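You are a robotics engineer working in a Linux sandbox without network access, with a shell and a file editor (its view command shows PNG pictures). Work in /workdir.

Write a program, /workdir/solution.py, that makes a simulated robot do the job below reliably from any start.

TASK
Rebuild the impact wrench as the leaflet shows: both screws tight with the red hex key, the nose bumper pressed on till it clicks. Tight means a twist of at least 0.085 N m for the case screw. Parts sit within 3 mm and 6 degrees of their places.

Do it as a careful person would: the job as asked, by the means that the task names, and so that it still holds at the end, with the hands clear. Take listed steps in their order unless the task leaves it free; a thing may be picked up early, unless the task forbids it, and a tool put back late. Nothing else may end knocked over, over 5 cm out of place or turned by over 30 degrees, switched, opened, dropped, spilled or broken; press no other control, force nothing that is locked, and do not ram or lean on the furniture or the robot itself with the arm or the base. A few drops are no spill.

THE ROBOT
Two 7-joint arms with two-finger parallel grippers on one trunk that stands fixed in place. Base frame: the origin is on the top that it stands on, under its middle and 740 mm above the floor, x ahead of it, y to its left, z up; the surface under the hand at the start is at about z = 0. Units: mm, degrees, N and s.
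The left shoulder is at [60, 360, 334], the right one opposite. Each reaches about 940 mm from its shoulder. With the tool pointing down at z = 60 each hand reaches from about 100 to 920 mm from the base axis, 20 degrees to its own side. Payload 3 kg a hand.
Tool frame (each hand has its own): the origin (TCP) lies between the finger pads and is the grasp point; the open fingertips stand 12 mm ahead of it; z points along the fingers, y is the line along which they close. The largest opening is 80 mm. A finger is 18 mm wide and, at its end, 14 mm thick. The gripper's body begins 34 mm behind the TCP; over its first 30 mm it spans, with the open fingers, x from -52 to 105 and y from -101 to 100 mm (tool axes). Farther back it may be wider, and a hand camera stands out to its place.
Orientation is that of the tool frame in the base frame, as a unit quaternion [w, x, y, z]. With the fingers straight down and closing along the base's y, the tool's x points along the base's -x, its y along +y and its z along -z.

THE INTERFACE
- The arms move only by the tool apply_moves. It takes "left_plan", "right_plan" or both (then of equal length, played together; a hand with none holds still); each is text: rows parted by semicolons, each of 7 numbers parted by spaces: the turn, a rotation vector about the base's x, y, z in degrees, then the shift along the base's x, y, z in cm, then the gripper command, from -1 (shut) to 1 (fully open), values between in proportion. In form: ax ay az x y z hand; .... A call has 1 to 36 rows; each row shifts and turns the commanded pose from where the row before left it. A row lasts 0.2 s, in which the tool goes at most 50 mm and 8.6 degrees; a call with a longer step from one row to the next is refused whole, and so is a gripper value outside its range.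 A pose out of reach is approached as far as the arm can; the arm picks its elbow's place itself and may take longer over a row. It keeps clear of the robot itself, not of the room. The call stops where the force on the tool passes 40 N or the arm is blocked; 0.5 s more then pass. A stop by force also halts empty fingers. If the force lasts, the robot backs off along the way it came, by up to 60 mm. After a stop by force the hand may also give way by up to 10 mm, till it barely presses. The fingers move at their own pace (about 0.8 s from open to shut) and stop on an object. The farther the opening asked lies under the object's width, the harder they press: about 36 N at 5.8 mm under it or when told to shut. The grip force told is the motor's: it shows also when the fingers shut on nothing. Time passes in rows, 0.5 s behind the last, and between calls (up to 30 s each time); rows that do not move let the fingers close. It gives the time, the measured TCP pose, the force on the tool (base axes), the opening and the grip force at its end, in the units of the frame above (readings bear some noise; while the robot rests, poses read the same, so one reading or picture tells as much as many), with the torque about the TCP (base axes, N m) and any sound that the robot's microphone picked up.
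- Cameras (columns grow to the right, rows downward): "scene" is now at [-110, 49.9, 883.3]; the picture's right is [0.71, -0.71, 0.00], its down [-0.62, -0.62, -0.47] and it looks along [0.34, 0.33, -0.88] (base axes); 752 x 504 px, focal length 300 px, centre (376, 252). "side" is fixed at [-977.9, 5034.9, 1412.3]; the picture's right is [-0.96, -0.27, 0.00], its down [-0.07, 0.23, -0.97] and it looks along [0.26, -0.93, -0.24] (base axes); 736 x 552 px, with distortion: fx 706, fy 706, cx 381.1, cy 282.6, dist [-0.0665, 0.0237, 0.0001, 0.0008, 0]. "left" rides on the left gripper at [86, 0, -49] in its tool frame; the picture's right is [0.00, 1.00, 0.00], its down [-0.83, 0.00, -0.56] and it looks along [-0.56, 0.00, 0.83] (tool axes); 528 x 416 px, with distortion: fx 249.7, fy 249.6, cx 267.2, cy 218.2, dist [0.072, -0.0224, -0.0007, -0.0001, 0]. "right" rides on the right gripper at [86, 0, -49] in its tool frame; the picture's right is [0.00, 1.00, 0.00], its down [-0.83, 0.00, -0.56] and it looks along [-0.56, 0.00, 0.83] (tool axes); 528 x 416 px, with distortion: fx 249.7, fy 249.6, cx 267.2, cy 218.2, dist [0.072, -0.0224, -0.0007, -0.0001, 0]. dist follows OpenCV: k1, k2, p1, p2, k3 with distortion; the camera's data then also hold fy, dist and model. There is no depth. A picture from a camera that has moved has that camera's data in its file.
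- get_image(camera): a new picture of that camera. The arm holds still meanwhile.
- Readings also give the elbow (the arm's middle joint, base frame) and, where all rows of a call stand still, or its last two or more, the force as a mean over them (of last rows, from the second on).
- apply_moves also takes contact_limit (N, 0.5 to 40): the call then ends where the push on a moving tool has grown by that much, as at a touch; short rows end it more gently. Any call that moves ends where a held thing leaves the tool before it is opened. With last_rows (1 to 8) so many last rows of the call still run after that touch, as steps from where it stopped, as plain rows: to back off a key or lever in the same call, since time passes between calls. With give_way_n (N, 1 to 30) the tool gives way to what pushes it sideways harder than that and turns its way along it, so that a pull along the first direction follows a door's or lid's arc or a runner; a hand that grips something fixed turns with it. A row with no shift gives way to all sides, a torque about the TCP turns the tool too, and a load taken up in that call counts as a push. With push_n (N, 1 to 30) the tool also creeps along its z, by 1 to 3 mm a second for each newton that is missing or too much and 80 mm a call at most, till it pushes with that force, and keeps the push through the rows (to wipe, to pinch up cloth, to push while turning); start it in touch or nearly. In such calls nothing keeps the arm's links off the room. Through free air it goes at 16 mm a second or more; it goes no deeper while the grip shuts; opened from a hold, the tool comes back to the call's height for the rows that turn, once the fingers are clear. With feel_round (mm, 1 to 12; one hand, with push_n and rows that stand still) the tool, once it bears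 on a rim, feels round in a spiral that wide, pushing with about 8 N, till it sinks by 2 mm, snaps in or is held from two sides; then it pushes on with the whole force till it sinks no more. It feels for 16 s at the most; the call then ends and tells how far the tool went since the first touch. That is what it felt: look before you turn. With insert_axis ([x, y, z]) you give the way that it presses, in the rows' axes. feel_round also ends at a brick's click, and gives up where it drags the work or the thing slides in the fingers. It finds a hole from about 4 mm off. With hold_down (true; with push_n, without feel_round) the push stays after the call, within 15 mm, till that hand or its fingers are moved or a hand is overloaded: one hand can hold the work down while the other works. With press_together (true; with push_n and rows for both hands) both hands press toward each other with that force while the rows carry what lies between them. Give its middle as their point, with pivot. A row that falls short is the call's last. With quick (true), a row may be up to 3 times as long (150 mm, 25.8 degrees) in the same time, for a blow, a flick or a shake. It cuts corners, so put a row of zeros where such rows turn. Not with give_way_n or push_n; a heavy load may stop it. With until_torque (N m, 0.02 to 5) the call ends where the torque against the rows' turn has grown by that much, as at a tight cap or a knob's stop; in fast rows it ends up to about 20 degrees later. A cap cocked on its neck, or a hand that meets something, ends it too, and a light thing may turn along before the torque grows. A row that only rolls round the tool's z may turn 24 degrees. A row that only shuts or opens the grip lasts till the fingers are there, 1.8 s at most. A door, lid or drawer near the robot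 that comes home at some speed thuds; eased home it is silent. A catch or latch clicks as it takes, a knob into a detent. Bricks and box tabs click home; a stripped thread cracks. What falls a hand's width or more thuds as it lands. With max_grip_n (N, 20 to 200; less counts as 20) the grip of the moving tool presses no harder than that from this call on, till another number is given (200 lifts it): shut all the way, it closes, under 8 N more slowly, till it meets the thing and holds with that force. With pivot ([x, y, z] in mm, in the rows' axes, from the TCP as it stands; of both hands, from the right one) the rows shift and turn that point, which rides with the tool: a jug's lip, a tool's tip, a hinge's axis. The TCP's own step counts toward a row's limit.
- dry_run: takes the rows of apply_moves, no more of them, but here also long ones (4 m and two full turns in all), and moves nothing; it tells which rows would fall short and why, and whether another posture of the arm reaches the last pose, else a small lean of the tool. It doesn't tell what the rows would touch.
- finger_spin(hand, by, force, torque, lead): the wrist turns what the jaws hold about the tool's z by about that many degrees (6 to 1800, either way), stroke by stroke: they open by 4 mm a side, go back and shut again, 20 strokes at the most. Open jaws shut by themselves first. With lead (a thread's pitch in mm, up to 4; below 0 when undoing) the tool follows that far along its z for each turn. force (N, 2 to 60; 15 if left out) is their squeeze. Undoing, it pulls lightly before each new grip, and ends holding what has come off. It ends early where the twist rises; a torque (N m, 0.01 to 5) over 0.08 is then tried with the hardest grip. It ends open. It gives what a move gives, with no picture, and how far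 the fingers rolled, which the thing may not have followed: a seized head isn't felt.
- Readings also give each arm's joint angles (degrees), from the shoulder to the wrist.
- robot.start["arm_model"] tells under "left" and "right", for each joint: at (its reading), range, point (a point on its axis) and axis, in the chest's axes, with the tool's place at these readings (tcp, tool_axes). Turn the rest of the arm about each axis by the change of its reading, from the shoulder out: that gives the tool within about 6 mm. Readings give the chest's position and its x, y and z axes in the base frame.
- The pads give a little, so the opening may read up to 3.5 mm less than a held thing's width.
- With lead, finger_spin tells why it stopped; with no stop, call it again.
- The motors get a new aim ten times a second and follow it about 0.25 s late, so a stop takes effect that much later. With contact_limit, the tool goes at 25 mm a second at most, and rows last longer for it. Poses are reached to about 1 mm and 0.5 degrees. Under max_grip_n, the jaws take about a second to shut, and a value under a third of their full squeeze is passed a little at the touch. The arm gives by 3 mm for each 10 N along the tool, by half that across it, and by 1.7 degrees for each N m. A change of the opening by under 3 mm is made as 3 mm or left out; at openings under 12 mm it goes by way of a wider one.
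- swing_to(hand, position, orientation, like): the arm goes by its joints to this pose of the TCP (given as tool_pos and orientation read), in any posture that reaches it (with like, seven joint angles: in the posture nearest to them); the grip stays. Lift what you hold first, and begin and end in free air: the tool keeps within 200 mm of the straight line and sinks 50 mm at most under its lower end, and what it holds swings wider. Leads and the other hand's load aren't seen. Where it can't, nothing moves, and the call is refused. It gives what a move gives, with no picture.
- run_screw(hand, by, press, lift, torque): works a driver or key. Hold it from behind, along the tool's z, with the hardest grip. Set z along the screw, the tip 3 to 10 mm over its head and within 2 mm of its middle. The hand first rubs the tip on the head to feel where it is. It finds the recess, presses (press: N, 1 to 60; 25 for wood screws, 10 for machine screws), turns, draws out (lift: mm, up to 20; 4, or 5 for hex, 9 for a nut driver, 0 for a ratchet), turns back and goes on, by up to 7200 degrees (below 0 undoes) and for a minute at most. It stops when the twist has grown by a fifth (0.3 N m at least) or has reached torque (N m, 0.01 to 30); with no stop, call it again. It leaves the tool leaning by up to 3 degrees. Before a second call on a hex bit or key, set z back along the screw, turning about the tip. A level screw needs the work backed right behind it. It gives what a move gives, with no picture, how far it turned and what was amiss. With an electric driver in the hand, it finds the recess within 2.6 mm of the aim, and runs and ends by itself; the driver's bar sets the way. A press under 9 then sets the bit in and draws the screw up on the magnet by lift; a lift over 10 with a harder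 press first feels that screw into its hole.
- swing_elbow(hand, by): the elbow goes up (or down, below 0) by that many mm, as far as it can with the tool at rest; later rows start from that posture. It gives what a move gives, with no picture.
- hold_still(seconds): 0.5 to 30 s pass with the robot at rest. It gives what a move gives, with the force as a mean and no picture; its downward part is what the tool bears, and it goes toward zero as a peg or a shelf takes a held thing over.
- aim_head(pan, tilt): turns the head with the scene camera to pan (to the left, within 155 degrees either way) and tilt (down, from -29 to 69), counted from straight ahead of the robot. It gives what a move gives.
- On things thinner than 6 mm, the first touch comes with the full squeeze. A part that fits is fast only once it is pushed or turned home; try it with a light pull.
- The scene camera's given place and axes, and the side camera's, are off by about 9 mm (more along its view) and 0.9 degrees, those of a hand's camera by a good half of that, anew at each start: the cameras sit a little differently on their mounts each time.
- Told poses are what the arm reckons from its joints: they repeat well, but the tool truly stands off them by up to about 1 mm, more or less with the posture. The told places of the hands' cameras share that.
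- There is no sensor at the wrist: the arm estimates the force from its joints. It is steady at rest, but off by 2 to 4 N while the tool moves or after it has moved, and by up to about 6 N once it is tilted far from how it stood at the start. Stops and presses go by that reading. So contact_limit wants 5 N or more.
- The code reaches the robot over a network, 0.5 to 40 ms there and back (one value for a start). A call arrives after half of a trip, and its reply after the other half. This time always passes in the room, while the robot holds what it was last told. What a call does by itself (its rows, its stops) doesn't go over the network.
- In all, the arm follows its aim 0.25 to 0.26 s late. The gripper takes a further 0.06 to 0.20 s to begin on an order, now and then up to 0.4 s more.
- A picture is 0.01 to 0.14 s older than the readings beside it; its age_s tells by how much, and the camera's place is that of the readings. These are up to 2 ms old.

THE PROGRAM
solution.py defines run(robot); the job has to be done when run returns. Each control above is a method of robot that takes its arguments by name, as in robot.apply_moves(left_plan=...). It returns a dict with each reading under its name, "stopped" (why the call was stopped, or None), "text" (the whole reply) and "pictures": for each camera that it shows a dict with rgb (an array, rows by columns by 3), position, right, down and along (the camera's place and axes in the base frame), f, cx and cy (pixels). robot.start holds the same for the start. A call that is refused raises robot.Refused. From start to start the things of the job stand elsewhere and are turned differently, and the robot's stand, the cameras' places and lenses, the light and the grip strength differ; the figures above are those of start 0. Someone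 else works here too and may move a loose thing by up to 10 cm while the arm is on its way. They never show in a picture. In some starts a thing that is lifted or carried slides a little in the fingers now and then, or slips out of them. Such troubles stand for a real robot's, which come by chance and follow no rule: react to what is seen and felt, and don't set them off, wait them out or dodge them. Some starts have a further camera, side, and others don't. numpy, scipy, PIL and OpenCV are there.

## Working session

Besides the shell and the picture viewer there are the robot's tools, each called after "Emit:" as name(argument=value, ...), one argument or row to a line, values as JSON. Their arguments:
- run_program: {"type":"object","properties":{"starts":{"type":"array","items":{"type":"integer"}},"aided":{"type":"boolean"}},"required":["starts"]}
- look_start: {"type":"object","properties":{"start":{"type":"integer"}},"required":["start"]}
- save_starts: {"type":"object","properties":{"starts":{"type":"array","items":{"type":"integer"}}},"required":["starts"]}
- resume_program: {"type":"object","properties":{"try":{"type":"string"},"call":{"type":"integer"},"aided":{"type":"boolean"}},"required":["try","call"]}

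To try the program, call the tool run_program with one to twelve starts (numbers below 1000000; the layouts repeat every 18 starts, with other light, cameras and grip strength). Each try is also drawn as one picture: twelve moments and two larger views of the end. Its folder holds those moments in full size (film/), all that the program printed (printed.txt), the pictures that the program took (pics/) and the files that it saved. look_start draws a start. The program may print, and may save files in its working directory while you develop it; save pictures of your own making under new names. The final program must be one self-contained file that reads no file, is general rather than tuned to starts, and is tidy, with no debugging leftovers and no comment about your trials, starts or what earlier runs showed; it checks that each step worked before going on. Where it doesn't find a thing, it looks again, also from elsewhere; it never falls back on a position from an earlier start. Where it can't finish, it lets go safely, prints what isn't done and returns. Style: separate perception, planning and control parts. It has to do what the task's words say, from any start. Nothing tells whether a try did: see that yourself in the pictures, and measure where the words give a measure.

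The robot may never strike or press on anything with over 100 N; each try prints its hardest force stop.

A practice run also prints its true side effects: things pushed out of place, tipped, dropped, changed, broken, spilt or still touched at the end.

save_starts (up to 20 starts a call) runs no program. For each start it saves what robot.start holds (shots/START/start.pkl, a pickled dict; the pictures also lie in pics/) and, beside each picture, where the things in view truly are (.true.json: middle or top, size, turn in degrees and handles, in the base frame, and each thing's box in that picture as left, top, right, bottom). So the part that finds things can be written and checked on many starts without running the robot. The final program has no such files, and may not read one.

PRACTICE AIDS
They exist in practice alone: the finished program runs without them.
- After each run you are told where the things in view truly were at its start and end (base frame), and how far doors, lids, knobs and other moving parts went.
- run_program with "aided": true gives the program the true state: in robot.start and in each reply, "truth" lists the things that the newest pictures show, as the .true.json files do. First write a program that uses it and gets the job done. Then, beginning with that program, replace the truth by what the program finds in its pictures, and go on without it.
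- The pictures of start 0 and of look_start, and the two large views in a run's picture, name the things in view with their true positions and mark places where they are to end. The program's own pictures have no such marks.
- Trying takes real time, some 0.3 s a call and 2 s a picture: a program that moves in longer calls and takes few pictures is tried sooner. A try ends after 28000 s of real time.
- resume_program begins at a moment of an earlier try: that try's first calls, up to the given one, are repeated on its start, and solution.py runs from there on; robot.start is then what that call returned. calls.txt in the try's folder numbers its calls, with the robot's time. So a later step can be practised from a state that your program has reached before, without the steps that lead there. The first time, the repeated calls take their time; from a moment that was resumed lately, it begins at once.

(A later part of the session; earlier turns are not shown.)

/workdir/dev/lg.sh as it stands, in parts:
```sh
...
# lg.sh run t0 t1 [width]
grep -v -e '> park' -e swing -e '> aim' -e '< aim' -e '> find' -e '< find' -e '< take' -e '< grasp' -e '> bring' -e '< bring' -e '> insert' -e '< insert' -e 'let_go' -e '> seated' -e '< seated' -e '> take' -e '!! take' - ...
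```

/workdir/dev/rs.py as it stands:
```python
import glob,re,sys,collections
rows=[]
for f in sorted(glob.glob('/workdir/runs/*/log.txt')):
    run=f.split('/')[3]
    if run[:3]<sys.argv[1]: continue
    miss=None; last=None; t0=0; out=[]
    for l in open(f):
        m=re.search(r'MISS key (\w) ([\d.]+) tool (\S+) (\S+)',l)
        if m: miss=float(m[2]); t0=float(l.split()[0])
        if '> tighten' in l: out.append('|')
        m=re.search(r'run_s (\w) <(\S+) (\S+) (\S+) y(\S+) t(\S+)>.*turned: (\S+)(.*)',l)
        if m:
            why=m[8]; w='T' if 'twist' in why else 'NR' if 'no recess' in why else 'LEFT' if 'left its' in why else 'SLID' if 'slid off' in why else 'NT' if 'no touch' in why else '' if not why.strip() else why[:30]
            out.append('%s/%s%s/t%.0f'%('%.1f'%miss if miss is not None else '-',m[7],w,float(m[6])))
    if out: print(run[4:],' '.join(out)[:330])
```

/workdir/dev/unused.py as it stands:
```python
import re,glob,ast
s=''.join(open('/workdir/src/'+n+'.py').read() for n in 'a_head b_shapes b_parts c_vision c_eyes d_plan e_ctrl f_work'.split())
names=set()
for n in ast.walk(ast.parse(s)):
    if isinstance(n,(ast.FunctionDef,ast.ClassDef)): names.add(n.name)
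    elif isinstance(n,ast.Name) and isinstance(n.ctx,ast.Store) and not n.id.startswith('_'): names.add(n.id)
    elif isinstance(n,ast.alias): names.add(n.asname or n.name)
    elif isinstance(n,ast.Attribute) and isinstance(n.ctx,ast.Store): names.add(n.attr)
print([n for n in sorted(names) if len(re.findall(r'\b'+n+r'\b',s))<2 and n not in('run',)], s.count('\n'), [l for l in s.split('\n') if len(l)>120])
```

```bash
cd /workdir && python3 dev/rs.py 059 | head -1 | fold -w 250; grep "run_s\|> tighten\|REGRIP\|!! tighten" runs/059_start141/log.txt | sed -e "s/{'by.*15}//; s/  */ /g" | cut -c1-250 | head -60
```

```text
start141 | -/307.0 | stopped: the work gives way/t1 -/0.0NR/t1 -/0.0NR/t1 -/0.0NR/t1 -/0.0NR/t1 -/0.0NR/t1 -/0.0SLID/t2 -/0.0NR/t2 | -/0.0NR/t1 -/251.0/t3 -/111.0/t4 -/0.0NR/t2 -/372.0/t2 -/0.0NR/t2 -/524.0/t1 -/20.0T/t4 -/0.0T/t3 | -/357.0 | stopped
: the work gives way/t1 -/241.0SLID/t5 -/0.0NT/t7 -/456.0/t3 -/151.0/t3 -/506.0/t4 -/264.
 552.0 REGRIP m0.84 [-1.7 0.2 -3. -1.8 0.3 -0.1] 
 582.0 REGRIP m0.80 [-0.1 0.1 -0.4 -0.4 -0.8 0.1] 
 611.8 REGRIP m0.81 [ 2.3 -0. -1.5 -0.6 -2.3 0. ] 
 683.8 > tighten seat<41.0 0.0 71.0 y-0.0 t0.0>
 812.9 #570 run_s l <279.2 -59.3 240.0 y-95.4 t1.2> F [ 0.5 -0.9 1.3] gap 15.1 turned: 307.0 | stopped: the work gives way under the push
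 817.7 REGRIP m0.62 [ 0.4 -0.2 -0.3 -0.3 -1. 0.1] 
 890.1 #590 run_s l <277.1 -61.6 234.9 y-97.3 t1.3> F [ 1.3 -0.8 1.4] gap 15.1 turned: 0.0 | stopped: the bit has found no recess
 895.2 REGRIP m0.68 [-0.4 0. -0.1 0.3 -0.7 -0.2] 
 967.5 #610 run_s l <278.9 -62.7 241.0 y-100.3 t1.3> F [ 1.4 -0.4 -0.1] gap 15.1 turned: 0.0 | stopped: the bit has found no recess
 972.4 REGRIP m0.67 [ 0.2 0. -0.3 0.1 0.6 -0.1] 
1044.4 #630 run_s l <277.5 -60.5 241.6 y-122.8 t1.1> F [ 1.7 -2.2 0.2] gap 15.1 turned: 0.0 | stopped: the bit has found no recess
1049.4 REGRIP m0.73 [-0.2 -0. 0. -0.1 -0.2 0.1] 
1120.8 #650 run_s l <278.5 -59.9 234.5 y-101.7 t1.2> F [ 0.8 -0.9 0.6] gap 15.1 turned: 0.0 | stopped: the bit has found no recess
1125.8 REGRIP m0.69 [ 0.1 0. -0.4 0.1 -0.5 -0.1] 
1197.7 #670 run_s l <277.5 -60.6 241.3 y-123.1 t1.1> F [ 0.9 -1.5 -0.6] gap 15.1 turned: 0.0 | stopped: the bit has found no recess
1202.3 REGRIP m0.70 [-0.1 -0. 0. -0.1 -0.1 0.1] 
1226.1 #690 run_s l <283.9 -63.0 251.1 y-80.9 t1.5> F [ 1.2 -1.4 -0.5] gap 15.1 turned: 0.0 | stopped: the bit has slid off the head
1230.7 REGRIP m0.61 [ 0.4 -0.1 -0.2 0.2 0.2 0.2] 
1302.1 #710 run_s l <285.2 -65.1 238.8 y-98.1 t1.5> F [ 0.8 -1.2 1.9] gap 15.1 turned: 0.0 | stopped: the bit has found no recess
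1307.0 REGRIP m0.61 [-0.1 0.1 -0. -0.1 0.6 -0.1] 
1307.0 !! tighten Trouble('a screw does not come tight')
1325.2 > tighten seat<41.0 0.0 71.0 y-0.0 t0.0>
1405.7 #757 run_s l <282.2 -59.5 250.2 y-118.8 t1.4> F [ 1.9 -0.5 1.2] gap 15.1 turned: 0.0 | stopped: the bit has found no recess
1410.3 REGRIP m0.72 [-0.2 0.1 0.1 0.2 0.2 -0. ] 
1470.6 #777 run_s l <282.3 -55.3 251.6 y121.9 t3.4> F [ 0.2 -1.1 -0.5] gap 15.1 turned: 251.0
1475.2 REGRIP m0.66 [ 0.1 0. -0.2 0. 0.2 0. ] 
1537.4 #797 run_s l <282.2 -54.6 250.7 y124.4 t3.5> F [ 0.2 -0.3 0.4] gap 15.1 turned: 111.0
1542.1 REGRIP m0.66 [ 0.1 -0. -0.1 0.1 0.4 0. ] 
1610.5 #817 run_s l <281.4 -57.8 245.2 y-119.1 t2.0> F [1.3 0.3 1.2] gap 15.1 turned: 0.0 | stopped: the bit has found no recess
1615.1 REGRIP m0.73 [-0. 0.1 0. -0.1 0.4 -0. ] 
1683.0 #837 run_s l <281.9 -53.6 249.8 y129.3 t2.4> F [ 0.6 -2. 0. ] gap 15.1 turned: 372.0
1687.6 REGRIP m0.65 [ 0.2 0. -0.8 0. 0.6 0.1] 
1756.4 #857 run_s l <283.8 -56.0 245.9 y-97.4 t2.1> F [ 0.3 -1.5 1.7] gap 15.1 turned: 0.0 | stopped: the bit has found no recess
1761.0 REGRIP m0.61 [ 0.5 -0.1 -0.6 -0.1 0.8 0.1] 
1820.5 #877 run_s l <282.5 -55.0 246.4 y124.5 t0.7> F [ 0. -1.4 0.3] gap 15.1 turned: 524.0
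1825.2 REGRIP m0.65 [-0.3 0.1 -0.4 0.3 1.2 0. ] 
1869.8 #897 run_s l <282.7 -57.6 239.6 y-57.0 t3.9> F [ 1.4 -0.5 0.6] gap 15.1 turned: 20.0 | stopped: the twist has grown
1874.5 REGRIP m0.59 [ 0.6 -0.1 -0.5 -0. 0.1 0. ] 
1898.8 #917 run_s l <284.3 -56.7 239.7 y-7.6 t3.4> F [ 0.7 -1. 2.3] gap 15.1 turned: 0.0 | stopped: the twist has grown
1903.7 REGRIP m0.58 [ 0.1 0. 0. 0.3 0.2 -0.2] 
1903.7 > tighten seat<-41.0 0.0 71.0 y-0.0 t0.0>
1975.5 #938 run_s l <279.0 -135.2 236.8 y99.4 t1.0> F [ 1.3 -0.2 1.7] gap 15.1 turned: 357.0 | stopped: the work gives way under the push
1980.3 REGRIP m0.69 [-0.2 0.1 -0.3 -0.6 -0.1 0.1] 
2019.6 #958 run_s l <278.2 -143.6 231.8 y-172.2 t4.7> F [ 0.3 -0.9 0.1] gap 15.1 turned: 241.0 | stopped: the bit has slid off the head
2024.6 REGRIP m0.64 [-0.3 0. 0. 0.2 -0.3 -0. ] 
2051.2 #978 run_s l <285.5 -147.1 177.8 y-57.7 t7.3> F [ 1.2 -1.4 0.4] gap 15.1 turned: 0.0 | stopped: no touch within 4 cm
2058.1 REGRIP m0.69 [-0. -0. -0.1 0.1 -0.6 -0.1] 
2123.0 #998 run_s l <286.6 -138.4 248.7 y126.5 t3.2> F [ 1.7 -1.4 -0.1] gap 15.1 turned: 456.0
2127.6 REGRIP m0.68 [ 0.1 -0.1 0.1 -0. 1.1 -0.5] 
2183.9 #1019 run_s l <286.8 -138.8 246.6 y84.0 t2.7> F [ 0.6 -1.4 -0.3] gap 15.1 turned: 151.0
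2188.5 REGRIP m0.62 [ 0.6 -0. -0.6 -0. -0.1 0.3] 
2244.7 #1040 run_s l <286.8 -139.2 246.8 y130.3 t4.3> F [ 0.6 -1.2 -0.9] gap 15.1 turned: 506.0
2249.4 REGRIP m0.66 [-0.3 0.1 0.1 -0.1 0.9 0.4] 
2307.4 #1060 run_s l <286.8 -141.0 238.2 y-127.8 t5.1> F [ 1.5 -1.8 1.3] gap 15.1 turned: 264.0 | stopped: the twist has grown
2312.3 REGRIP m0.63 [-3.5 0.2 2.1 -0. -1.8 -0.1] 
2383.3 #1080 run_s l <290.4 -146.0 241.7 y-100.7 t4.5> F [ 1.7 -1.3 1.7] gap 15.1 turned: 0.0 | stopped: the bit has found no recess
2387.9 REGRIP m0.64 [ 0.6 -0.1 -0.7 0.4 0.5 -0. ] 
2461.9 #1100 run_s l <286.5 -139.9 248.3 y117.2 t6.1> F [ 1.3 -1. 0.1] gap 15.1 turned: 302.0
2466.6 REGRIP m0.72 [ 3.3 0. -2.3 0.1 3.1 0.3] 
2534.6 #1120 run_s l <287.3 -140.1 237.4 y-138.9 t8.6> F [ 0.6 -0.7 2.4] gap 15.1 turned: 0.0 | stopped: the twist has grown
```

```bash
cd /workdir && python3 dev/rs.py 054 | cut -c1-420; python3 dev/rs.py 055 | cut -c1-420
```

```text
start130 | -/352.0/t0 -/481.0/t0 -/384.0T/t0 -/0.0T/t0 | -/481.0/t0 -/291.0/t0 -/287.0T/t1 -/5.0T/t1
start131 | -/351.0/t4 -/301.0/t3 -/111.0/t3 -/53.0T/t3 -/0.0T/t0 | -/0.0NR/t1 -/778.0/t1 -/777.0/t2 -/20.0T/t1 -/5.0T/t1
start132 | -/442.0/t2 -/210.0/t1 -/0.0NR/t1 -/539.0T/t2 -/0.0T/t1 | -/573.0/t0 -/31.0/t0 -/0.0SLID/t1 -/371.0/t1 -/101.0/t1 -/171.0T/t0 -/5.0T/t2
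start133 | -/291.0/t2 -/714.0/t1 -/601.0T/t1 -/5.0T/t1 | -/0.0NR/t2 -/0.0NR/t1 -/0.0NR/t1 -/0.0NR/t2 -/41.0/t1 -/0.0SLID/t1 -/0.0NR/t1 | -/381.0/t2 -/121.0/t2 -/0.0NR/t1 -/382.0/t0 -/0.0NR/t2 -/376.0T/t3 -/5.0T/t3
start134 | -/0.0NR/t1 -/654.0/t2 -/431.0/t1 -/714.0/t2 -/36.0T/t1 -/5.0T/t1 | -/0.0NR/t2 -/574.0/t1 -/684.0/t1 -/292.0T/t1 -/5.0T/t2
start136 | -/0.0NR/t1 -/464.0/t1 -/322.0 | stopped: the work gives way/t1 -/0.0NR/t1 -/0.0SLID/t2 -/0.0NR/t2 -/363.0SLID/t1 -/0.0NR/t2 -/463.0/t0 -/556.0/t1 -/320.0T/t4 -/5.0T/t4 | -/424.0/t8 -/403.0/t9 -/807.0T/t11 -/0.0NR/t6 -/0.0T/t6
start138 | -/381.0/t0 -/353.0/t1 -/371.0/t1 -/240.0T/t2 -/0.0NR/t1 -/0.0T/t1 | -/371.0/t1 -/412.0/t1 -/666.0T/t5 -/5.0T/t4
start140 | -/967.0/t1 -/754.0T/t1 -/5.0T/t1 | -/301.0/t0 -/471.0/t0 -/471.0/t1 -/5.0T/t2 -/5.0T/t3
start141 | -/0.0NR/t2 -/0.0NR/t2 -/0.0NT/t2 -/696.0/t1 -/354.0/t1 -/252.0/t1 -/78.0T/t1 -/5.0T/t2 | | | | | | | | | |
start142 | -/797.0/t2 -/321.0/t3 -/111.0/t3 -/201.0T/t5 -/0.0T/t5 | -/697.0/t3 -/0.0NR/t6 -/659.0/t7 -/0.0NR/t3 -/181.0/t1 -/20.0T/t4 -/5.0T/t4
start143 | -/614.0/t3 -/101.0/t4 -/254.0/t4 -/162.0T/t3 -/21.0/t4 -/0.0NR/t2 -/0.0NR/t2 -/0.0SLID/t2 -/0.0NT/t1 -/20.0T/t6 | -/0.0NR/t7 -/0.0NR/t6 -/0.0NT/t0 -/547.0/t1 -/101.0/t1 -/0.0NR/t2 -/0.0NR/t2 -/437.0/t2 -/515.0T/t2 -/0.0T/t2
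start144 | -/564.0/t0 -/716.0/t1 -/0.0NR/t1 -/584.0/t1 -/294.0T/t2 -/5.0T/t2 | -/0.0SLID/t2 -/166.0LEFT/t4 -/299.0SLID/t2 -/543.0/t3 -/0.0NR/t3 -/482.0/t4 -/864.0/t3 -/744.0 | stopped: the work gives way/t5 -/230.0NR/t1 -/658.0 | stopped: the work gives way/t4 -/0.0NR/t3 -/380.0NR/t4 -/672.0/t4 -/302.0/t5 -/0.0NR/t4 -/784.0/t4 -/0.0NR/t3
start145 | -/659.0/t2 -/363.0/t3 -/221.0NR/t4 -/260.0T/t4 -/0.0T/t5 | -/786.0/t4 -/841.0/t6 -/81.0T/t1 -/5.0T/t2
start146 | -/0.0SLID/t4 -/0.0T/t4 -/0.0NR/t1 -/292.0/t1 -/0.0NR/t1 -/304.0SLID/t1 -/0.0NR/t1 -/584.0/t2 -/662.0T/t2 -/0.0T/t1 | -/698.0/t4 -/41.0/t3 -/534.0/t4 -/253.0T/t5 -/5.0T/t5 -/325.0T/t6 -/5.0T/t6
start147 | -/481.0/t1 -/664.0/t1 -/199.0T/t1 -/5.0T/t1 | -/0.0NR/t1 -/120.0/t2 -/80.0/t1 -/90.0/t2 -/283.0/t2 -/393.0/t3 -/293.0/t4 -/51.0/t4 -/0.0NR/t4 -/303.0T/t4 -/51.0/t4 -/19.0T/t5
start155 | -/674.0/t1 -/574.0/t2 -/0.0NR/t2 -/0.0NR/t2 -/0.0NR/t2 -/0.0NR/t1 -/0.0NR/t2 -/425.0T/t4 -/0.0NR/t3 -/0.0T/t1 -/200.0/t3 -/0.0NR/t4 -/483.0 | stopped: it turns freely an/t5 -/0.0T/t6 -/5.0T/t5 | -/0.0NR/t6 -/381.0/t1 -/794.0/t1 -/271.0/t1 -/0.0NR/t1 -/96.0T/t3 -/5.0T/t2
start141 | -/307.0 | stopped: the work gives way/t1 -/0.0NR/t1 -/0.0NR/t1 -/0.0NR/t1 -/0.0NR/t1 -/0.0NR/t1 -/0.0SLID/t2 -/0.0NR/t2 | -/0.0NR/t1 -/251.0/t3 -/111.0/t4 -/0.0NR/t2 -/372.0/t2 -/0.0NR/t2 -/524.0/t1 -/20.0T/t4 -/0.0T/t3 | -/357.0 | stopped: the work gives way/t1 -/241.0SLID/t5 -/0.0NT/t7 -/456.0/t3 -/151.0/t3 -/506.0/t4 -/264.
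start144 | | | | | | | | | | | | | | | |
start136 | -/0.0NR/t1 -/464.0/t1 -/322.0 | stopped: the work gives way/t1 -/0.0NR/t1 -/0.0SLID/t2 -/0.0NR/t2 -/363.0SLID/t1 -/0.0NR/t2 -/463.0/t0 -/556.0/t1 -/320.0T/t4 -/5.0T/t4 | -/424.0/t8 -/403.0/t9 -/807.0T/t11 -/0.0NR/t6 -/0.0T/t6
start138 | -/381.0/t0 -/353.0/t1 -/371.0/t1 -/240.0T/t2 -/0.0NR/t1 -/0.0T/t1 | -/371.0/t1 -/412.0/t1 -/666.0T/t5 -/5.0T/t4
start140 | -/967.0/t1 -/754.0T/t1 -/5.0T/t1 | -/301.0/t0 -/471.0/t0 -/471.0/t1 -/5.0T/t2 -/5.0T/t3
start141 | -/0.0NR/t2 -/0.0NR/t2 -/0.0NT/t2 -/696.0/t1 -/354.0/t1 -/252.0/t1 -/78.0T/t1 -/5.0T/t2 | | | | | | | | | |
start142 | -/797.0/t2 -/321.0/t3 -/111.0/t3 -/201.0T/t5 -/0.0T/t5 | -/697.0/t3 -/0.0NR/t6 -/659.0/t7 -/0.0NR/t3 -/181.0/t1 -/20.0T/t4 -/5.0T/t4
start143 | -/614.0/t3 -/101.0/t4 -/254.0/t4 -/162.0T/t3 -/21.0/t4 -/0.0NR/t2 -/0.0NR/t2 -/0.0SLID/t2 -/0.0NT/t1 -/20.0T/t6 | -/0.0NR/t7 -/0.0NR/t6 -/0.0NT/t0 -/547.0/t1 -/101.0/t1 -/0.0NR/t2 -/0.0NR/t2 -/437.0/t2 -/515.0T/t2 -/0.0T/t2
start144 | -/564.0/t0 -/716.0/t1 -/0.0NR/t1 -/584.0/t1 -/294.0T/t2 -/5.0T/t2 | -/0.0SLID/t2 -/166.0LEFT/t4 -/299.0SLID/t2 -/543.0/t3 -/0.0NR/t3 -/482.0/t4 -/864.0/t3 -/744.0 | stopped: the work gives way/t5 -/230.0NR/t1 -/658.0 | stopped: the work gives way/t4 -/0.0NR/t3 -/380.0NR/t4 -/672.0/t4 -/302.0/t5 -/0.0NR/t4 -/784.0/t4 -/0.0NR/t3
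start145 | -/659.0/t2 -/363.0/t3 -/221.0NR/t4 -/260.0T/t4 -/0.0T/t5 | -/786.0/t4 -/841.0/t6 -/81.0T/t1 -/5.0T/t2
start146 | -/0.0SLID/t4 -/0.0T/t4 -/0.0NR/t1 -/292.0/t1 -/0.0NR/t1 -/304.0SLID/t1 -/0.0NR/t1 -/584.0/t2 -/662.0T/t2 -/0.0T/t1 | -/698.0/t4 -/41.0/t3 -/534.0/t4 -/253.0T/t5 -/5.0T/t5 -/325.0T/t6 -/5.0T/t6
start147 | -/481.0/t1 -/664.0/t1 -/199.0T/t1 -/5.0T/t1 | -/0.0NR/t1 -/120.0/t2 -/80.0/t1 -/90.0/t2 -/283.0/t2 -/393.0/t3 -/293.0/t4 -/51.0/t4 -/0.0NR/t4 -/303.0T/t4 -/51.0/t4 -/19.0T/t5
start155 | -/674.0/t1 -/574.0/t2 -/0.0NR/t2 -/0.0NR/t2 -/0.0NR/t2 -/0.0NR/t1 -/0.0NR/t2 -/425.0T/t4 -/0.0NR/t3 -/0.0T/t1 -/200.0/t3 -/0.0NR/t4 -/483.0 | stopped: it turns freely an/t5 -/0.0T/t6 -/5.0T/t5 | -/0.0NR/t6 -/381.0/t1 -/794.0/t1 -/271.0/t1 -/0.0NR/t1 -/96.0T/t3 -/5.0T/t2
start141 | -/307.0 | stopped: the work gives way/t1 -/0.0NR/t1 -/0.0NR/t1 -/0.0NR/t1 -/0.0NR/t1 -/0.0NR/t1 -/0.0SLID/t2 -/0.0NR/t2 | -/0.0NR/t1 -/251.0/t3 -/111.0/t4 -/0.0NR/t2 -/372.0/t2 -/0.0NR/t2 -/524.0/t1 -/20.0T/t4 -/0.0T/t3 | -/357.0 | stopped: the work gives way/t1 -/241.0SLID/t5 -/0.0NT/t7 -/456.0/t3 -/151.0/t3 -/506.0/t4 -/264.
start144 | | | | | | | | | | | | | | | |
```

```bash
cd /workdir && ls && ls dev | head -150 && wc -l src/*.py && cat dev/mk.sh dev/final.sh && ls -d */ runs/* 2>/dev/null | tail -20
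```

```text
dev
m.png
m0.png
m1.png
m2.png
pics
runs
shots
solution.py
src
start0
ayaw.py
ayaw2.py
bundle.py
cal2.pkl
crop.py
d_plan_old.py
depth.py
det10.pkl
dims.py
e1.py
e10.py
e11.py
e12.py
e13.py
e14.py
e15.py
e16.py
e2.py
e3.py
e4.py
e5.py
e6.py
e7.py
e8.py
e9.py
ed.py
final.sh
ins.py
ins2.py
kin0.py
kl.sh
lg.sh
lib0.py
mk.sh
mont.py
mounts.pkl
off.py
padcal.pkl
pre.py
res.py
rs.py
rs2.pkl
rs2.py
rs3.py
rs4.py
rs5.py
sh1.py
show.py
side.py
side2.py
side3.py
side4.py
side5.py
slides.py
slips.py
src_v1
src_v10
src_v11
src_v12
src_v13
src_v2
src_v3
src_v4
src_v5
src_v6
src_v7
src_v8
src_v9
stub.py
t10.py
t11.py
t12.py
t13.py
t14.py
t15.py
t16.py
t17.py
t18.py
t19.py
t20.py
t21.py
t22.py
t23.py
t24.py
t25.py
t26.py
t27.py
t28.py
t29.py
t3.py
t30.py
t31.py
t32.py
t33.py
t34.py
t35.py
t36.py
t37.py
t4.py
t40.py
t41.py
t42.py
t43.py
t44.py
t45.py
t46.py
t5.py
t50.py
t51.py
t52.py
t53.py
t54.py
t55.py
t56.py
t57.py
t58.py
t6.py
t60.py
t61.py
t62.py
t63.py
t64.py
t65.py
t7.py
t8.py
t9.py
t_kin.py
t_kin2.py
tr.py
trace.py
unused.py
vis.py
vis2.py
w1.py
x_aided.py
x_cut.py
x_cut2.py
x_cut3.py
x_drop.py
x_fall.py
x_jolt.py
x_key.py
x_keydrop.py
x_probe.py
x_res.py
x_slip.py
x_tip.py
yaws.py
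   105 src/a_head.py
   299 src/b_parts.py
   185 src/b_shapes.py
   210 src/c_eyes.py
   297 src/c_vision.py
   817 src/d_plan.py
   144 src/e_ctrl.py
   591 src/f_work.py
  2648 total
#!/bin/bash
# mk.sh [extra...] : traced build
cd /workdir; cat src/a_head.py src/b_shapes.py src/b_parts.py src/c_vision.py src/c_eyes.py src/d_plan.py src/e_ctrl.py src/f_work.py dev/trace.py $(for e in "$@"; do echo dev/$e.py; done) > solution.py; python3 -c "import ast;ast.parse(open('solution.py').read())"
#!/bin/bash
cd /workdir; cat src/{a_head,b_shapes,b_parts,c_vision,c_eyes,d_plan,e_ctrl,f_work}.py > solution.py; python3 -c "import ast;ast.parse(open('solution.py').read())"; python3 dev/unused.py; sync
runs/055_start136
runs/055_start138
runs/055_start140
runs/055_start141
runs/055_start142
runs/055_start143
runs/055_start144
runs/055_start145
runs/055_start146
runs/055_start147
runs/055_start155
runs/056_start144
runs/057_start135
runs/058_start135
runs/059_start141
runs/059_start144
runs/060_start148
shots/
src/
start0/
```

```bash
cd /workdir && cat src/a_head.py src/e_ctrl.py
```

```text
"""Rebuild the impact wrench on its jig, following the steps of the leaflet.

Lengths are mm, angles degrees and poses 4 x 4 matrices in the base frame.
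The sections: geometry, shapes, the parts of the job, perception, planning and control.
"""
from contextlib import suppress
from copy import copy
from dataclasses import dataclass, field, replace
from functools import cached_property, partial
from itertools import groupby, islice, product

import cv2
import numpy as np
from scipy import ndimage
from scipy.spatial.transform import Rotation


class Trouble(Exception):
    """A step did not work out."""


class Refusal(Trouble):
    """The robot would not take a call."""


    """A part is not where it was: it has slipped out of the fingers, or someone has moved it."""

    def __init__(self, kind, place):
        super().__init__(f"the {kind.name} does not stay where it is meant to be")
        self.kind, self.place = kind, place


# =============================================================================
# Geometry
# =============================================================================

def pose(xyz=(0, 0, 0), turn=(0, 0, 0)):
    """The pose at xyz, turned by a rotation vector."""
    matrix = np.eye(4)
    matrix[:3, :3] = cv2.Rodrigues(np.radians(np.array(turn, float)))[0]
    matrix[:3, 3] = xyz
    return matrix


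def standing(xyz, yaw=0.0):
    """The pose of an upright thing."""
    return pose(xyz, (0, 0, yaw))


def pointing_down(xyz, yaw=0.0):
    """The pose of a tool that points down, its camera looking toward the bearing yaw."""
    return standing(xyz, yaw) @ pose(turn=(0, 180, 0))


def shifted(matrix, by):
    return pose(by) @ matrix


def raised(matrix, by):
    return shifted(matrix, (0, 0, by))


def inverse(matrix):
    return np.linalg.inv(matrix)


def moved(matrix, points):
    return np.asarray(points, float) @ matrix[:3, :3].T + matrix[:3, 3]


def turn_between(start, end):
    """The rotation vector, about the base axes, that takes one pose to another."""
    return Rotation.from_matrix(end[:3, :3] @ start[:3, :3].T).as_rotvec(degrees=True)


def way_between(start, end):
    """The turn and the shift that take one pose to another."""
    return np.r_[turn_between(start, end), end[:3, 3] - start[:3, 3]]


def yaw_of(matrix):
    """The turn about the vertical, for upright things and for tools that point down."""
    return float(np.degrees(np.arctan2(-matrix[0, 1], matrix[1, 1])))


def tilt_of(matrix):
    return float(np.degrees(np.arccos(np.clip(matrix[2, 2], -1, 1))))


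def wrapped(angle, period=360.0):
    return (angle + period / 2) % period - period / 2


def length(vector):
    return np.linalg.norm(vector, axis=-1)


def apart(a, b):
    """The level distance between two poses."""
    return float(length(a[:2, 3] - b[:2, 3]))


def heading(angle):
    return np.array([np.cos(np.radians(angle)), np.sin(np.radians(angle)), 0.0])


# =============================================================================
# Control
# =============================================================================

class Link:
    """The robot, with its newest readings."""

    def __init__(self, robot):
        self.robot = robot
        self.readings = dict(robot.start)
        self.sounds = []

    @property
    def clicked(self):
        return any("snap" in sound or "click" in sound for sound in self.sounds)

    def call(self, name, **arguments):
        try:
            reply = getattr(self.robot, name)(**arguments)
        except self.robot.Refused as refusal:
            raise Refusal(f"{name} was refused: {refusal}") from refusal
        self.readings.update(reply)
        self.sounds += [reply["heard"]] if reply.get("heard") else []
        return reply


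class Hand:
    """The moves of one arm and its gripper."""

    def __init__(self, link, side):
        self.link, self.side = link, side
        self.kinematics = Kinematics(link.readings["arm_model"][side], link.readings["chest position"])
        self.planner = ArmPlanner(self.kinematics)
        self.opening = self.gap
        self.load = None
        self.aimed = self.pose

    def reading(self, name):
        return np.array(self.link.readings[f"{self.side}_{name}"], float)

    @property
    def pose(self):
        w, x, y, z = self.reading("orientation")
        return pose(self.reading("tool_pos"), Rotation.from_quat([x, y, z, w]).as_rotvec(degrees=True))

    @property
    def joints(self):
        return self.reading("joint angles")

    @property
    def gap(self):
        return float(self.reading("finger_gap"))

    @property
    def held_pose(self):
        return self.pose @ inverse(self.load.grip)

    def call(self, name, **arguments):
        """Make a move, and make sure afterwards that what was held is still there."""
        reply = self.link.call(name, **arguments)
        if self.load and (self.gap < max(2, self.load.kind.width - 5) or "left the tool" in (reply["stopped"] or "")):
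            load, self.load = self.load, None
            self.set_fingers(load.kind.release)
            raise Gone(load.kind, self.pose)
        return reply

    def shut_on(self, thing):
        """Shut the fingers on a thing. Whether they hold it."""
        self.set_fingers(0)
        if not -4.5 < self.gap - thing.kind.width < 2 or self.gap < 2:
            self.set_fingers(thing.kind.opening)
            return False
        self.load = Load(thing, inverse(settled(thing, self.pose)))
        return True

    def plan(self, rows):
        """The argument that plays rows of (turn, shift) with the present grip."""
        grip = np.clip(self.opening / 40 - 1, -1, 1)
        text = "; ".join(" ".join(f"{value:.4f}" for value in (*row[:3], *row[3:] / 10, grip)) for row in rows)
        return {f"{self.side}_plan": text}

    def play(self, rows, **options):
        rows = np.array(rows, float).reshape(-1, 6)
        for first in range(0, len(rows), 36):
            reply = self.call("apply_moves", **self.plan(rows[first:first + 36]), **options)
            if reply["stopped"]:
                break
        return reply

    def rows_through(self, targets, step):
        """Rows shift the arm's aim. After a free move that lies nearer to the last target than the reading does."""
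        rows, start = [], self.pose
        miss = way_between(start, self.aimed)
        if length(miss[:3]) < 1 and length(miss[3:]) < 1.5:
            start = nudged(start, 0.6 * np.roll(miss, 3))
        for target, stride in zip(targets, np.broadcast_to(step, len(targets))):
            way = way_between(start, target)
            count = int(max(1, np.ceil(length(way[:3]) / 8), np.ceil(length(way[3:]) / stride)))
            rows += [way / count] * count
            start = target
        return rows

    def glide(self, *targets, step=20.0, **options):
        """Move in straight lines through poses, step mm a row; each leg may have its own step."""
        rows, self.aimed = self.rows_through(targets, step), targets[-1]
        return self.play(rows, **options)

    def settle(self, target):
        """Take out the error that is left at the end of a move, if it is more than the arm's usual one."""
        miss = way_between(self.pose, target)
        if length(miss[:3]) > 0.8 or length(miss[3:]) > 1.1:
            self.glide(target)

    def can_glide(self, *targets):
        rows = np.array(self.rows_through(targets, 40))
        rows = [some.sum(0) for some in np.array_split(rows, min(36, len(rows)))]
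        reply = self.link.call("dry_run", **self.plan(rows))
        return "would fall short" not in reply["text"]

    def swing(self, joints, tool=None):
        """Go to a posture joint by joint, in pieces that keep near a straight line."""
        start, end = self.pose, self.kinematics.tool(joints) if tool is None else tool
        half = (self.joints + joints) / 2
        middle, small = self.kinematics.tool(half)[:3, 3], np.abs(joints - self.joints).max() < 20
        if small or (length(middle - (start + end)[:3, 3] / 2) < 130 and middle[2] > min(start[2, 3], end[2, 3]) - 30):
            x, y, z, w = Rotation.from_matrix(end[:3, :3]).as_quat()
            try:
                reply = self.call("swing_to", hand=self.side, position=end[:3, 3].tolist(),
                                  orientation=[float(v) for v in (w, x, y, z)], like=[float(q) for q in joints])
                if reply["stopped"]:
                    raise Trouble(f"the {self.side} arm was stopped: {reply['stopped']}")
                return
            except Refusal:
                if small:
                    self.planner.barred.append(joints)
                    raise
        self.swing(half)
        self.swing(joints, tool)

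    def set_fingers(self, opening, **options):
        self.opening = opening
        return self.play(np.zeros((2, 6)), **options)
```

```bash
cd /workdir && sed -n 1,300p src/f_work.py
```

```text
class Mover:
    """Moves the arms through the air, and takes things and puts them down."""

    def __init__(self, robot):
        self.link = Link(robot)
        self.hands = {side: Hand(self.link, side) for side in OTHER}
        self.bench = Bench()
        self.planner = Planner(self.hands, self.bench)
        self.eyes = Eyes(self.link, self.bench)

    def travel(self, hand, joints, tool=None):
        """Take an arm to a posture. Where it can, it carries its load there upright and slowly."""
        way = self.planner.way(hand, joints)
        level = hand.load and self.planner.level_way(hand, way)
        if level and hand.can_glide(*level):
            if hand.glide(*level, step=30)["stopped"]:
                raise Trouble(f"the {hand.side} arm was stopped on its way")
            way = self.planner.way(hand, joints)
        for stop in way[:-1]:
            hand.swing(stop)
        hand.swing(way[-1], tool)

    def park(self, hand, joints=ArmPlanner.PARKS[0]):
        if np.abs(hand.joints - joints).max() > 10:
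            self.travel(hand, joints)

    def go(self, reach):
        self.park(self.hands[OTHER[reach.side]], reach.park)
        self.travel(self.hands[reach.side], reach.joints, reach.hover)

    def rise(self, hand, height):
        """Go up till the fingers, or what they hold, are at that height, or as far as the arm can."""
        lowest = hand.held_pose[2, 3] if hand.load else hand.pose[2, 3] - FINGERTIP
        targets = [raised(hand.pose, share * (height - lowest)) for share in (1, 0.7, 0.4, 0.2)]
        for target in targets if height > lowest + 5 else []:
            if hand.can_glide(target):
                hand.glide(target)
                return

    def inspect(self, hand, thing):
        """Look at a loose thing from above, if the arm can. Whether it is still there."""
        for distance, slant in ((200, 10), (200, 30), (280, 20)):
            reach = self.planner.looking(hand.side, thing.pose[:3, 3], distance + thing.kind.height, slant)
            if reach:
                self.go(reach)
                return self.eyes.find(hand, thing, others=True)
        return True

    def grasp(self, thing, reach):
        """Try one grip. Whether the thing is now held; it is not if it was not where it was thought to be."""
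        hand, kind = self.hands[reach.side], thing.kind
        grip = inverse(thing.pose) @ reach.tool
        camera_looks_flat = (reach.tool @ MOUNT)[2, 2] > -0.7
        if camera_looks_flat and not self.inspect(hand, thing):
            return False
        self.go(reach)
        hand.set_fingers(kind.opening)
        for close in (False, True):
            if close:
                hand.glide(backed_off(thing.pose @ grip, kind.close_look))
            there = self.eyes.find(hand, thing, others=not close)
            tool = thing.pose @ grip
            cost = self.planner.hand_cost([tool, backed_off(tool, 35)], kind.opening, self.bench.room(thing), 1.5)
            if not there or cost is None or length(turn_between(tool, reach.tool)) > 25:
                self.rise(hand, 120)
                return False
        if not hand.can_glide(tool):
            self.rise(hand, 120)
            raise Trouble("the grip is out of reach")
        if not hand.glide(tool, step=5, contact_limit=8)["stopped"]:
            hand.settle(tool)
            if hand.shut_on(thing):
                self.bench.things.remove(thing)
                self.bench.carried.add(kind.part)
                hand.glide(raised(hand.pose, kind.sunk + 5), step=10)
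                self.rise(hand, max(120, self.bench.height_at(thing.pose) + 15))
                return True
        hand.glide(backed_off(tool, kind.close_look))
        self.rise(hand, 120)
        raise Trouble(f"the fingers did not get round the {kind.name}")

    def take(self, thing, seat=None):
        """Take a thing, if need be after getting it, or what is in the way, to a free place. Gives the hand."""
        failed = []
        for _ in range(10):
            if thing not in self.bench.things:
                raise Gone(thing.kind, thing.pose)
            reach = self.planner.taking(thing, seat, failed)
            if reach is None:
                self.make_room(thing, seat, failed)
                continue
            try:
                if self.grasp(thing, reach):
                    return self.hands[reach.side]
            except Trouble:
                failed.append(reach)
        raise Trouble(f"could not take the {thing.kind.name}")

    def make_room(self, thing, seat, failed):
        """Move a thing that cannot be taken for its seat, or else what is in the way of that, to a free place."""
        if seat and thing.kind not in (WASHER, SCREW) and self.planner.taking(thing, None, failed):
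            return self.set_down(self.take(thing), seat)
        blocker = self.planner.blocker(thing, failed)
        if blocker is None:
            return self.shove(thing)
        self.set_down(self.take(blocker), None)

    def shove(self, thing):
        """Push or lift a thing that no hand can take to where it has more room. It then has to be found again."""
        plans = ((shift, lift, self.planner.shoving(thing, shift, lift))
                 for lift in ((0, 60) if thing.kind.fallen else (0,)) for shift in self.planner.shoves(thing, lift))
        for shift, lift, reach in islice((plan for plan in plans if plan[2]), 3):
            hand, way = self.hands[reach.side], stroke(reach.tool, shift, lift)
            gap = thing.kind.opening if lift else 0
            self.go(reach)
            hand.set_fingers(gap)
            if hand.can_glide(reach.tool, *way):
                self.bench.disturb(thing)
                if not hand.glide(reach.tool, step=5, contact_limit=8)["stopped"]:
                    hand.set_fingers(0)
                    hand.glide(*way, step=5, contact_limit=12)
                    hand.set_fingers(gap)
                hand.glide(backed_off(hand.pose, 70), step=10)
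                raise Gone(thing.kind, shifted(thing.pose, shift))
        self.rake(thing)

    def rake(self, thing):
        """Slide a thing out of a corner that is too tight for the fingers, with the tip of the key."""
        keys = [key for key in self.bench.loose(KEY) if key is not thing and key.kind is KEY]
        for key, shift in product(keys, self.planner.shoves(thing)):
            seat = self.planner.raking(thing, shift)
            if seat and self.planner.taking(key, seat):
                hand = self.take(key, seat)
                tool = self.eyes.aim(hand, self.bring(hand, seat), None)
                self.bench.disturb(thing)
                if not hand.glide(raised(tool, seat.entry), tool, step=(5, 2.5), contact_limit=6)["stopped"]:
                    hand.glide(shifted(tool, shift), step=4, contact_limit=10)
                self.rise(hand, 120)
                self.put_back()
                raise Gone(thing.kind, shifted(thing.pose, shift / 2))
        self.bench.doubt(thing)
        raise Trouble(f"there is no room for the hand round the {thing.kind.name}")

    def bring(self, hand, seat):
        """Carry the held thing to above its seat. Gives the pose that it is to have there."""
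        failed = []
        for _ in range(5):
            placing = partial(self.planner.placing, hand.side, hand.load.thing, hand.load.grip, seat)
            reach = placing(failed) or failed and placing()
            if not reach:
                break
            with suppress(Trouble):
                self.go(reach)
                if hand.can_glide(reach.tool):
                    return reach.tool @ inverse(hand.load.grip)
                hand.planner.barred.append(reach.joints)
            failed.append(reach)
        raise Trouble(f"could not bring the {hand.load.kind.name} to its place")

    def line_up(self, hand, seat):
        """Hold the thing just over its seat, going by what the camera sees. Gives the tool's pose at the seat."""
        for _ in range(3):
            goal, grip = self.bring(hand, seat), hand.load.grip
            target = self.eyes.aim(hand, goal, seat.landmark)
            if length(turn_between(grip, hand.load.grip)) < 5:
                hand.glide(raised(target, seat.entry + 5), step=10)
                target = self.eyes.aim(hand, goal, seat.landmark)
            if length(turn_between(grip, hand.load.grip)) < 5:
                hand.glide(raised(target, seat.entry + 3))
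                hand.settle(raised(target, seat.entry + 3))
                return target
            self.rise(hand, seat.pose[2, 3] + seat.top + 20)
        raise Trouble(f"the {hand.load.kind.name} keeps turning in the fingers")

    def draw_out(self, hand, seat):
        """Lift the held thing clear of its seat, unless it sticks. Look whether a long one has been levered round."""
        lift = max(0, seat.pose[2, 3] + seat.entry + 6 - hand.held_pose[2, 3])
        if hand.glide(raised(hand.pose, lift), step=6)["stopped"]:
            raise Gone(self.let_go(hand, hand.held_pose).kind, seat.pose)
        views = []
        for _ in range(3 if hand.load.kind in (SCREW, KEY) else 0):
            self.rise(hand, hand.held_pose[2, 3] + 25)
            views.append(self.eyes.look(hand))
        if views:
            self.eyes.refind_grip(views, hand)
        self.rise(hand, seat.pose[2, 3] + seat.top + 10)

    def is_home(self, hand, depth):
        """Whether the held thing has gone down to a depth. It may have slid in the fingers on the way."""
        if hand.held_pose[2, 3] - depth > 3.5:
            self.eyes.correct_grip(self.eyes.look(hand), hand)
        return -5 < hand.held_pose[2, 3] - depth < 3.5

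    def insert(self, hand, seat):
        """Lower the held thing into its seat, slowly where it may touch. Gives its pose there."""
        depth = seat.pose[2, 3]
        for _ in range(3):
            mouth = target = self.line_up(hand, seat)
            if seat.ends:
                foot = (mouth @ inverse(hand.load.grip))[:3, 3]
                miss = min(moved(self.bench.plate, seat.ends) - foot, key=length) * (1, 1, 0)
                target = shifted(mouth, miss * min(1, 4 / length(miss)))
            hand.glide(raised(mouth, max(seat.entry - 4, 4)), raised(target, 4), raised(target, -3),
                       step=(1.3, 2.5, 1.0), contact_limit=6)
            if hand.held_pose[2, 3] - depth > 2:
                hand.play(np.zeros((5, 6)), push_n=7, insert_axis=[0, 0, -1])
            if not self.is_home(hand, depth):
                hand.play(np.zeros((3, 6)), push_n=10, feel_round=3, insert_axis=[0, 0, -1])
            if self.is_home(hand, depth):
                return standing((*hand.held_pose[:2, 3], depth), yaw_of(hand.held_pose))
            self.draw_out(hand, seat)
        raise Trouble(f"the {hand.load.kind.name} does not go in")

    def let_go(self, hand, where):
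        """Open the fingers and lift them clear. Gives the thing that they held."""
        thing, hand.load = hand.load.thing, None
        thing.pose = where
        hand.set_fingers(thing.kind.release)
        hand.glide(raised(hand.pose, 15), step=8)
        self.rise(hand, max(125, self.bench.height_at(where) + 25, where[2, 3] + thing.kind.height + 25))
        return thing

    def put(self, hand, seat):
        """Leave the held thing loose at a place on the bench or in its holder."""
        thing = self.let_go(hand, self.insert(hand, seat))
        self.bench.things.append(thing)
        if not self.eyes.find(hand, thing):
            raise Gone(thing.kind, thing.pose)

    def spare_seat(self, hand, then=None):
        seat = self.planner.spare_seat(hand, then)
        if seat is None:
            raise Trouble(f"there is no free place for the {hand.load.kind.name}")
        return seat

    def set_down(self, hand, then):
        self.put(hand, self.spare_seat(hand, then))

    def lay_down(self, hand):
        """Lower the held thing, however it lies in the fingers, till it meets a free place of the bench."""
        kind = hand.load.kind
        for seat in self.planner.free_places(hand.side, hand.load.thing):
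            reach = self.planner.hovering([hand.side], raised(seat.pose, kind.height + 40))
            if reach:
                self.go(reach)
                hand.glide(raised(reach.tool, FINGERTIP - reach.tool[2, 3]), step=3, contact_limit=6)
                self.let_go(hand, seat.pose)
                raise Gone(kind, seat.pose)

    def pass_over(self, giver):
        """Hand a fallen part to the other hand, which takes it by its top. Gives that hand."""
        kind, taker = giver.load.kind, self.hands[OTHER[giver.side]]
        give = self.planner.meeting(giver.side, kind, giver.load.grip)
        if give is None:
            raise Trouble("the hands cannot meet")
        take = give.partner
        self.go(give)
        self.travel(taker, take.joints, take.hover)
        taker.set_fingers(kind.part.opening)
        passed = Thing(kind.part, giver.held_pose @ kind.shape.rest)
        stopped = taker.glide(backed_off(take.tool, 40), take.tool, step=(20, 5), contact_limit=8)["stopped"]
        if stopped or not taker.shut_on(passed):
            taker.glide(take.hover)
            raise Trouble(f"the {kind.name} could not be passed on")
        passed.pose, giver.load = None, None
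        giver.set_fingers(kind.opening)
        giver.glide(backed_off(giver.pose, 90), step=10)
        return taker

    def stand_up(self, hand):
        """Turn a fallen part upright with the hand that holds it, and lower it to a free place. Gives that place."""
        reach = self.planner.righting(hand.side, hand.load.kind, hand.load.grip)
        if reach is None:
            raise Trouble(f"the {hand.load.kind.name} cannot be stood up")
        self.go(reach)
        hand.glide(raised(reach.tool, 25))
        hand.glide(reach.tool, step=2.5, contact_limit=8)
        return standing((*hand.held_pose[:2, 3], 0))

    def take_fallen(self, thing, seat):
        """Get a fallen part upright into a hand. Where that grip won't do for its seat, stand it on a free place."""
        hand = self.take(thing, seat)
        if thing.kind.handy:
            where = self.stand_up(hand)
        else:
            hand = self.pass_over(hand)
            if (thing.kind.period or not thing.kind.part.period) and self.planner.can_place(hand, seat):
                return hand
            where = self.insert(hand, self.spare_seat(hand, seat))
        raise Gone(self.let_go(hand, where).kind, where)

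    def put_back(self):
        """Leave what the hands hold where it was taken from, or else at another free place."""
        for hand in self.hands.values():
            with suppress(Trouble):
                if hand.load and hand.load.thing.pose is not None:
                    self.put(hand, self.planner.home_seat(hand.load.thing))
            with suppress(Trouble):
```

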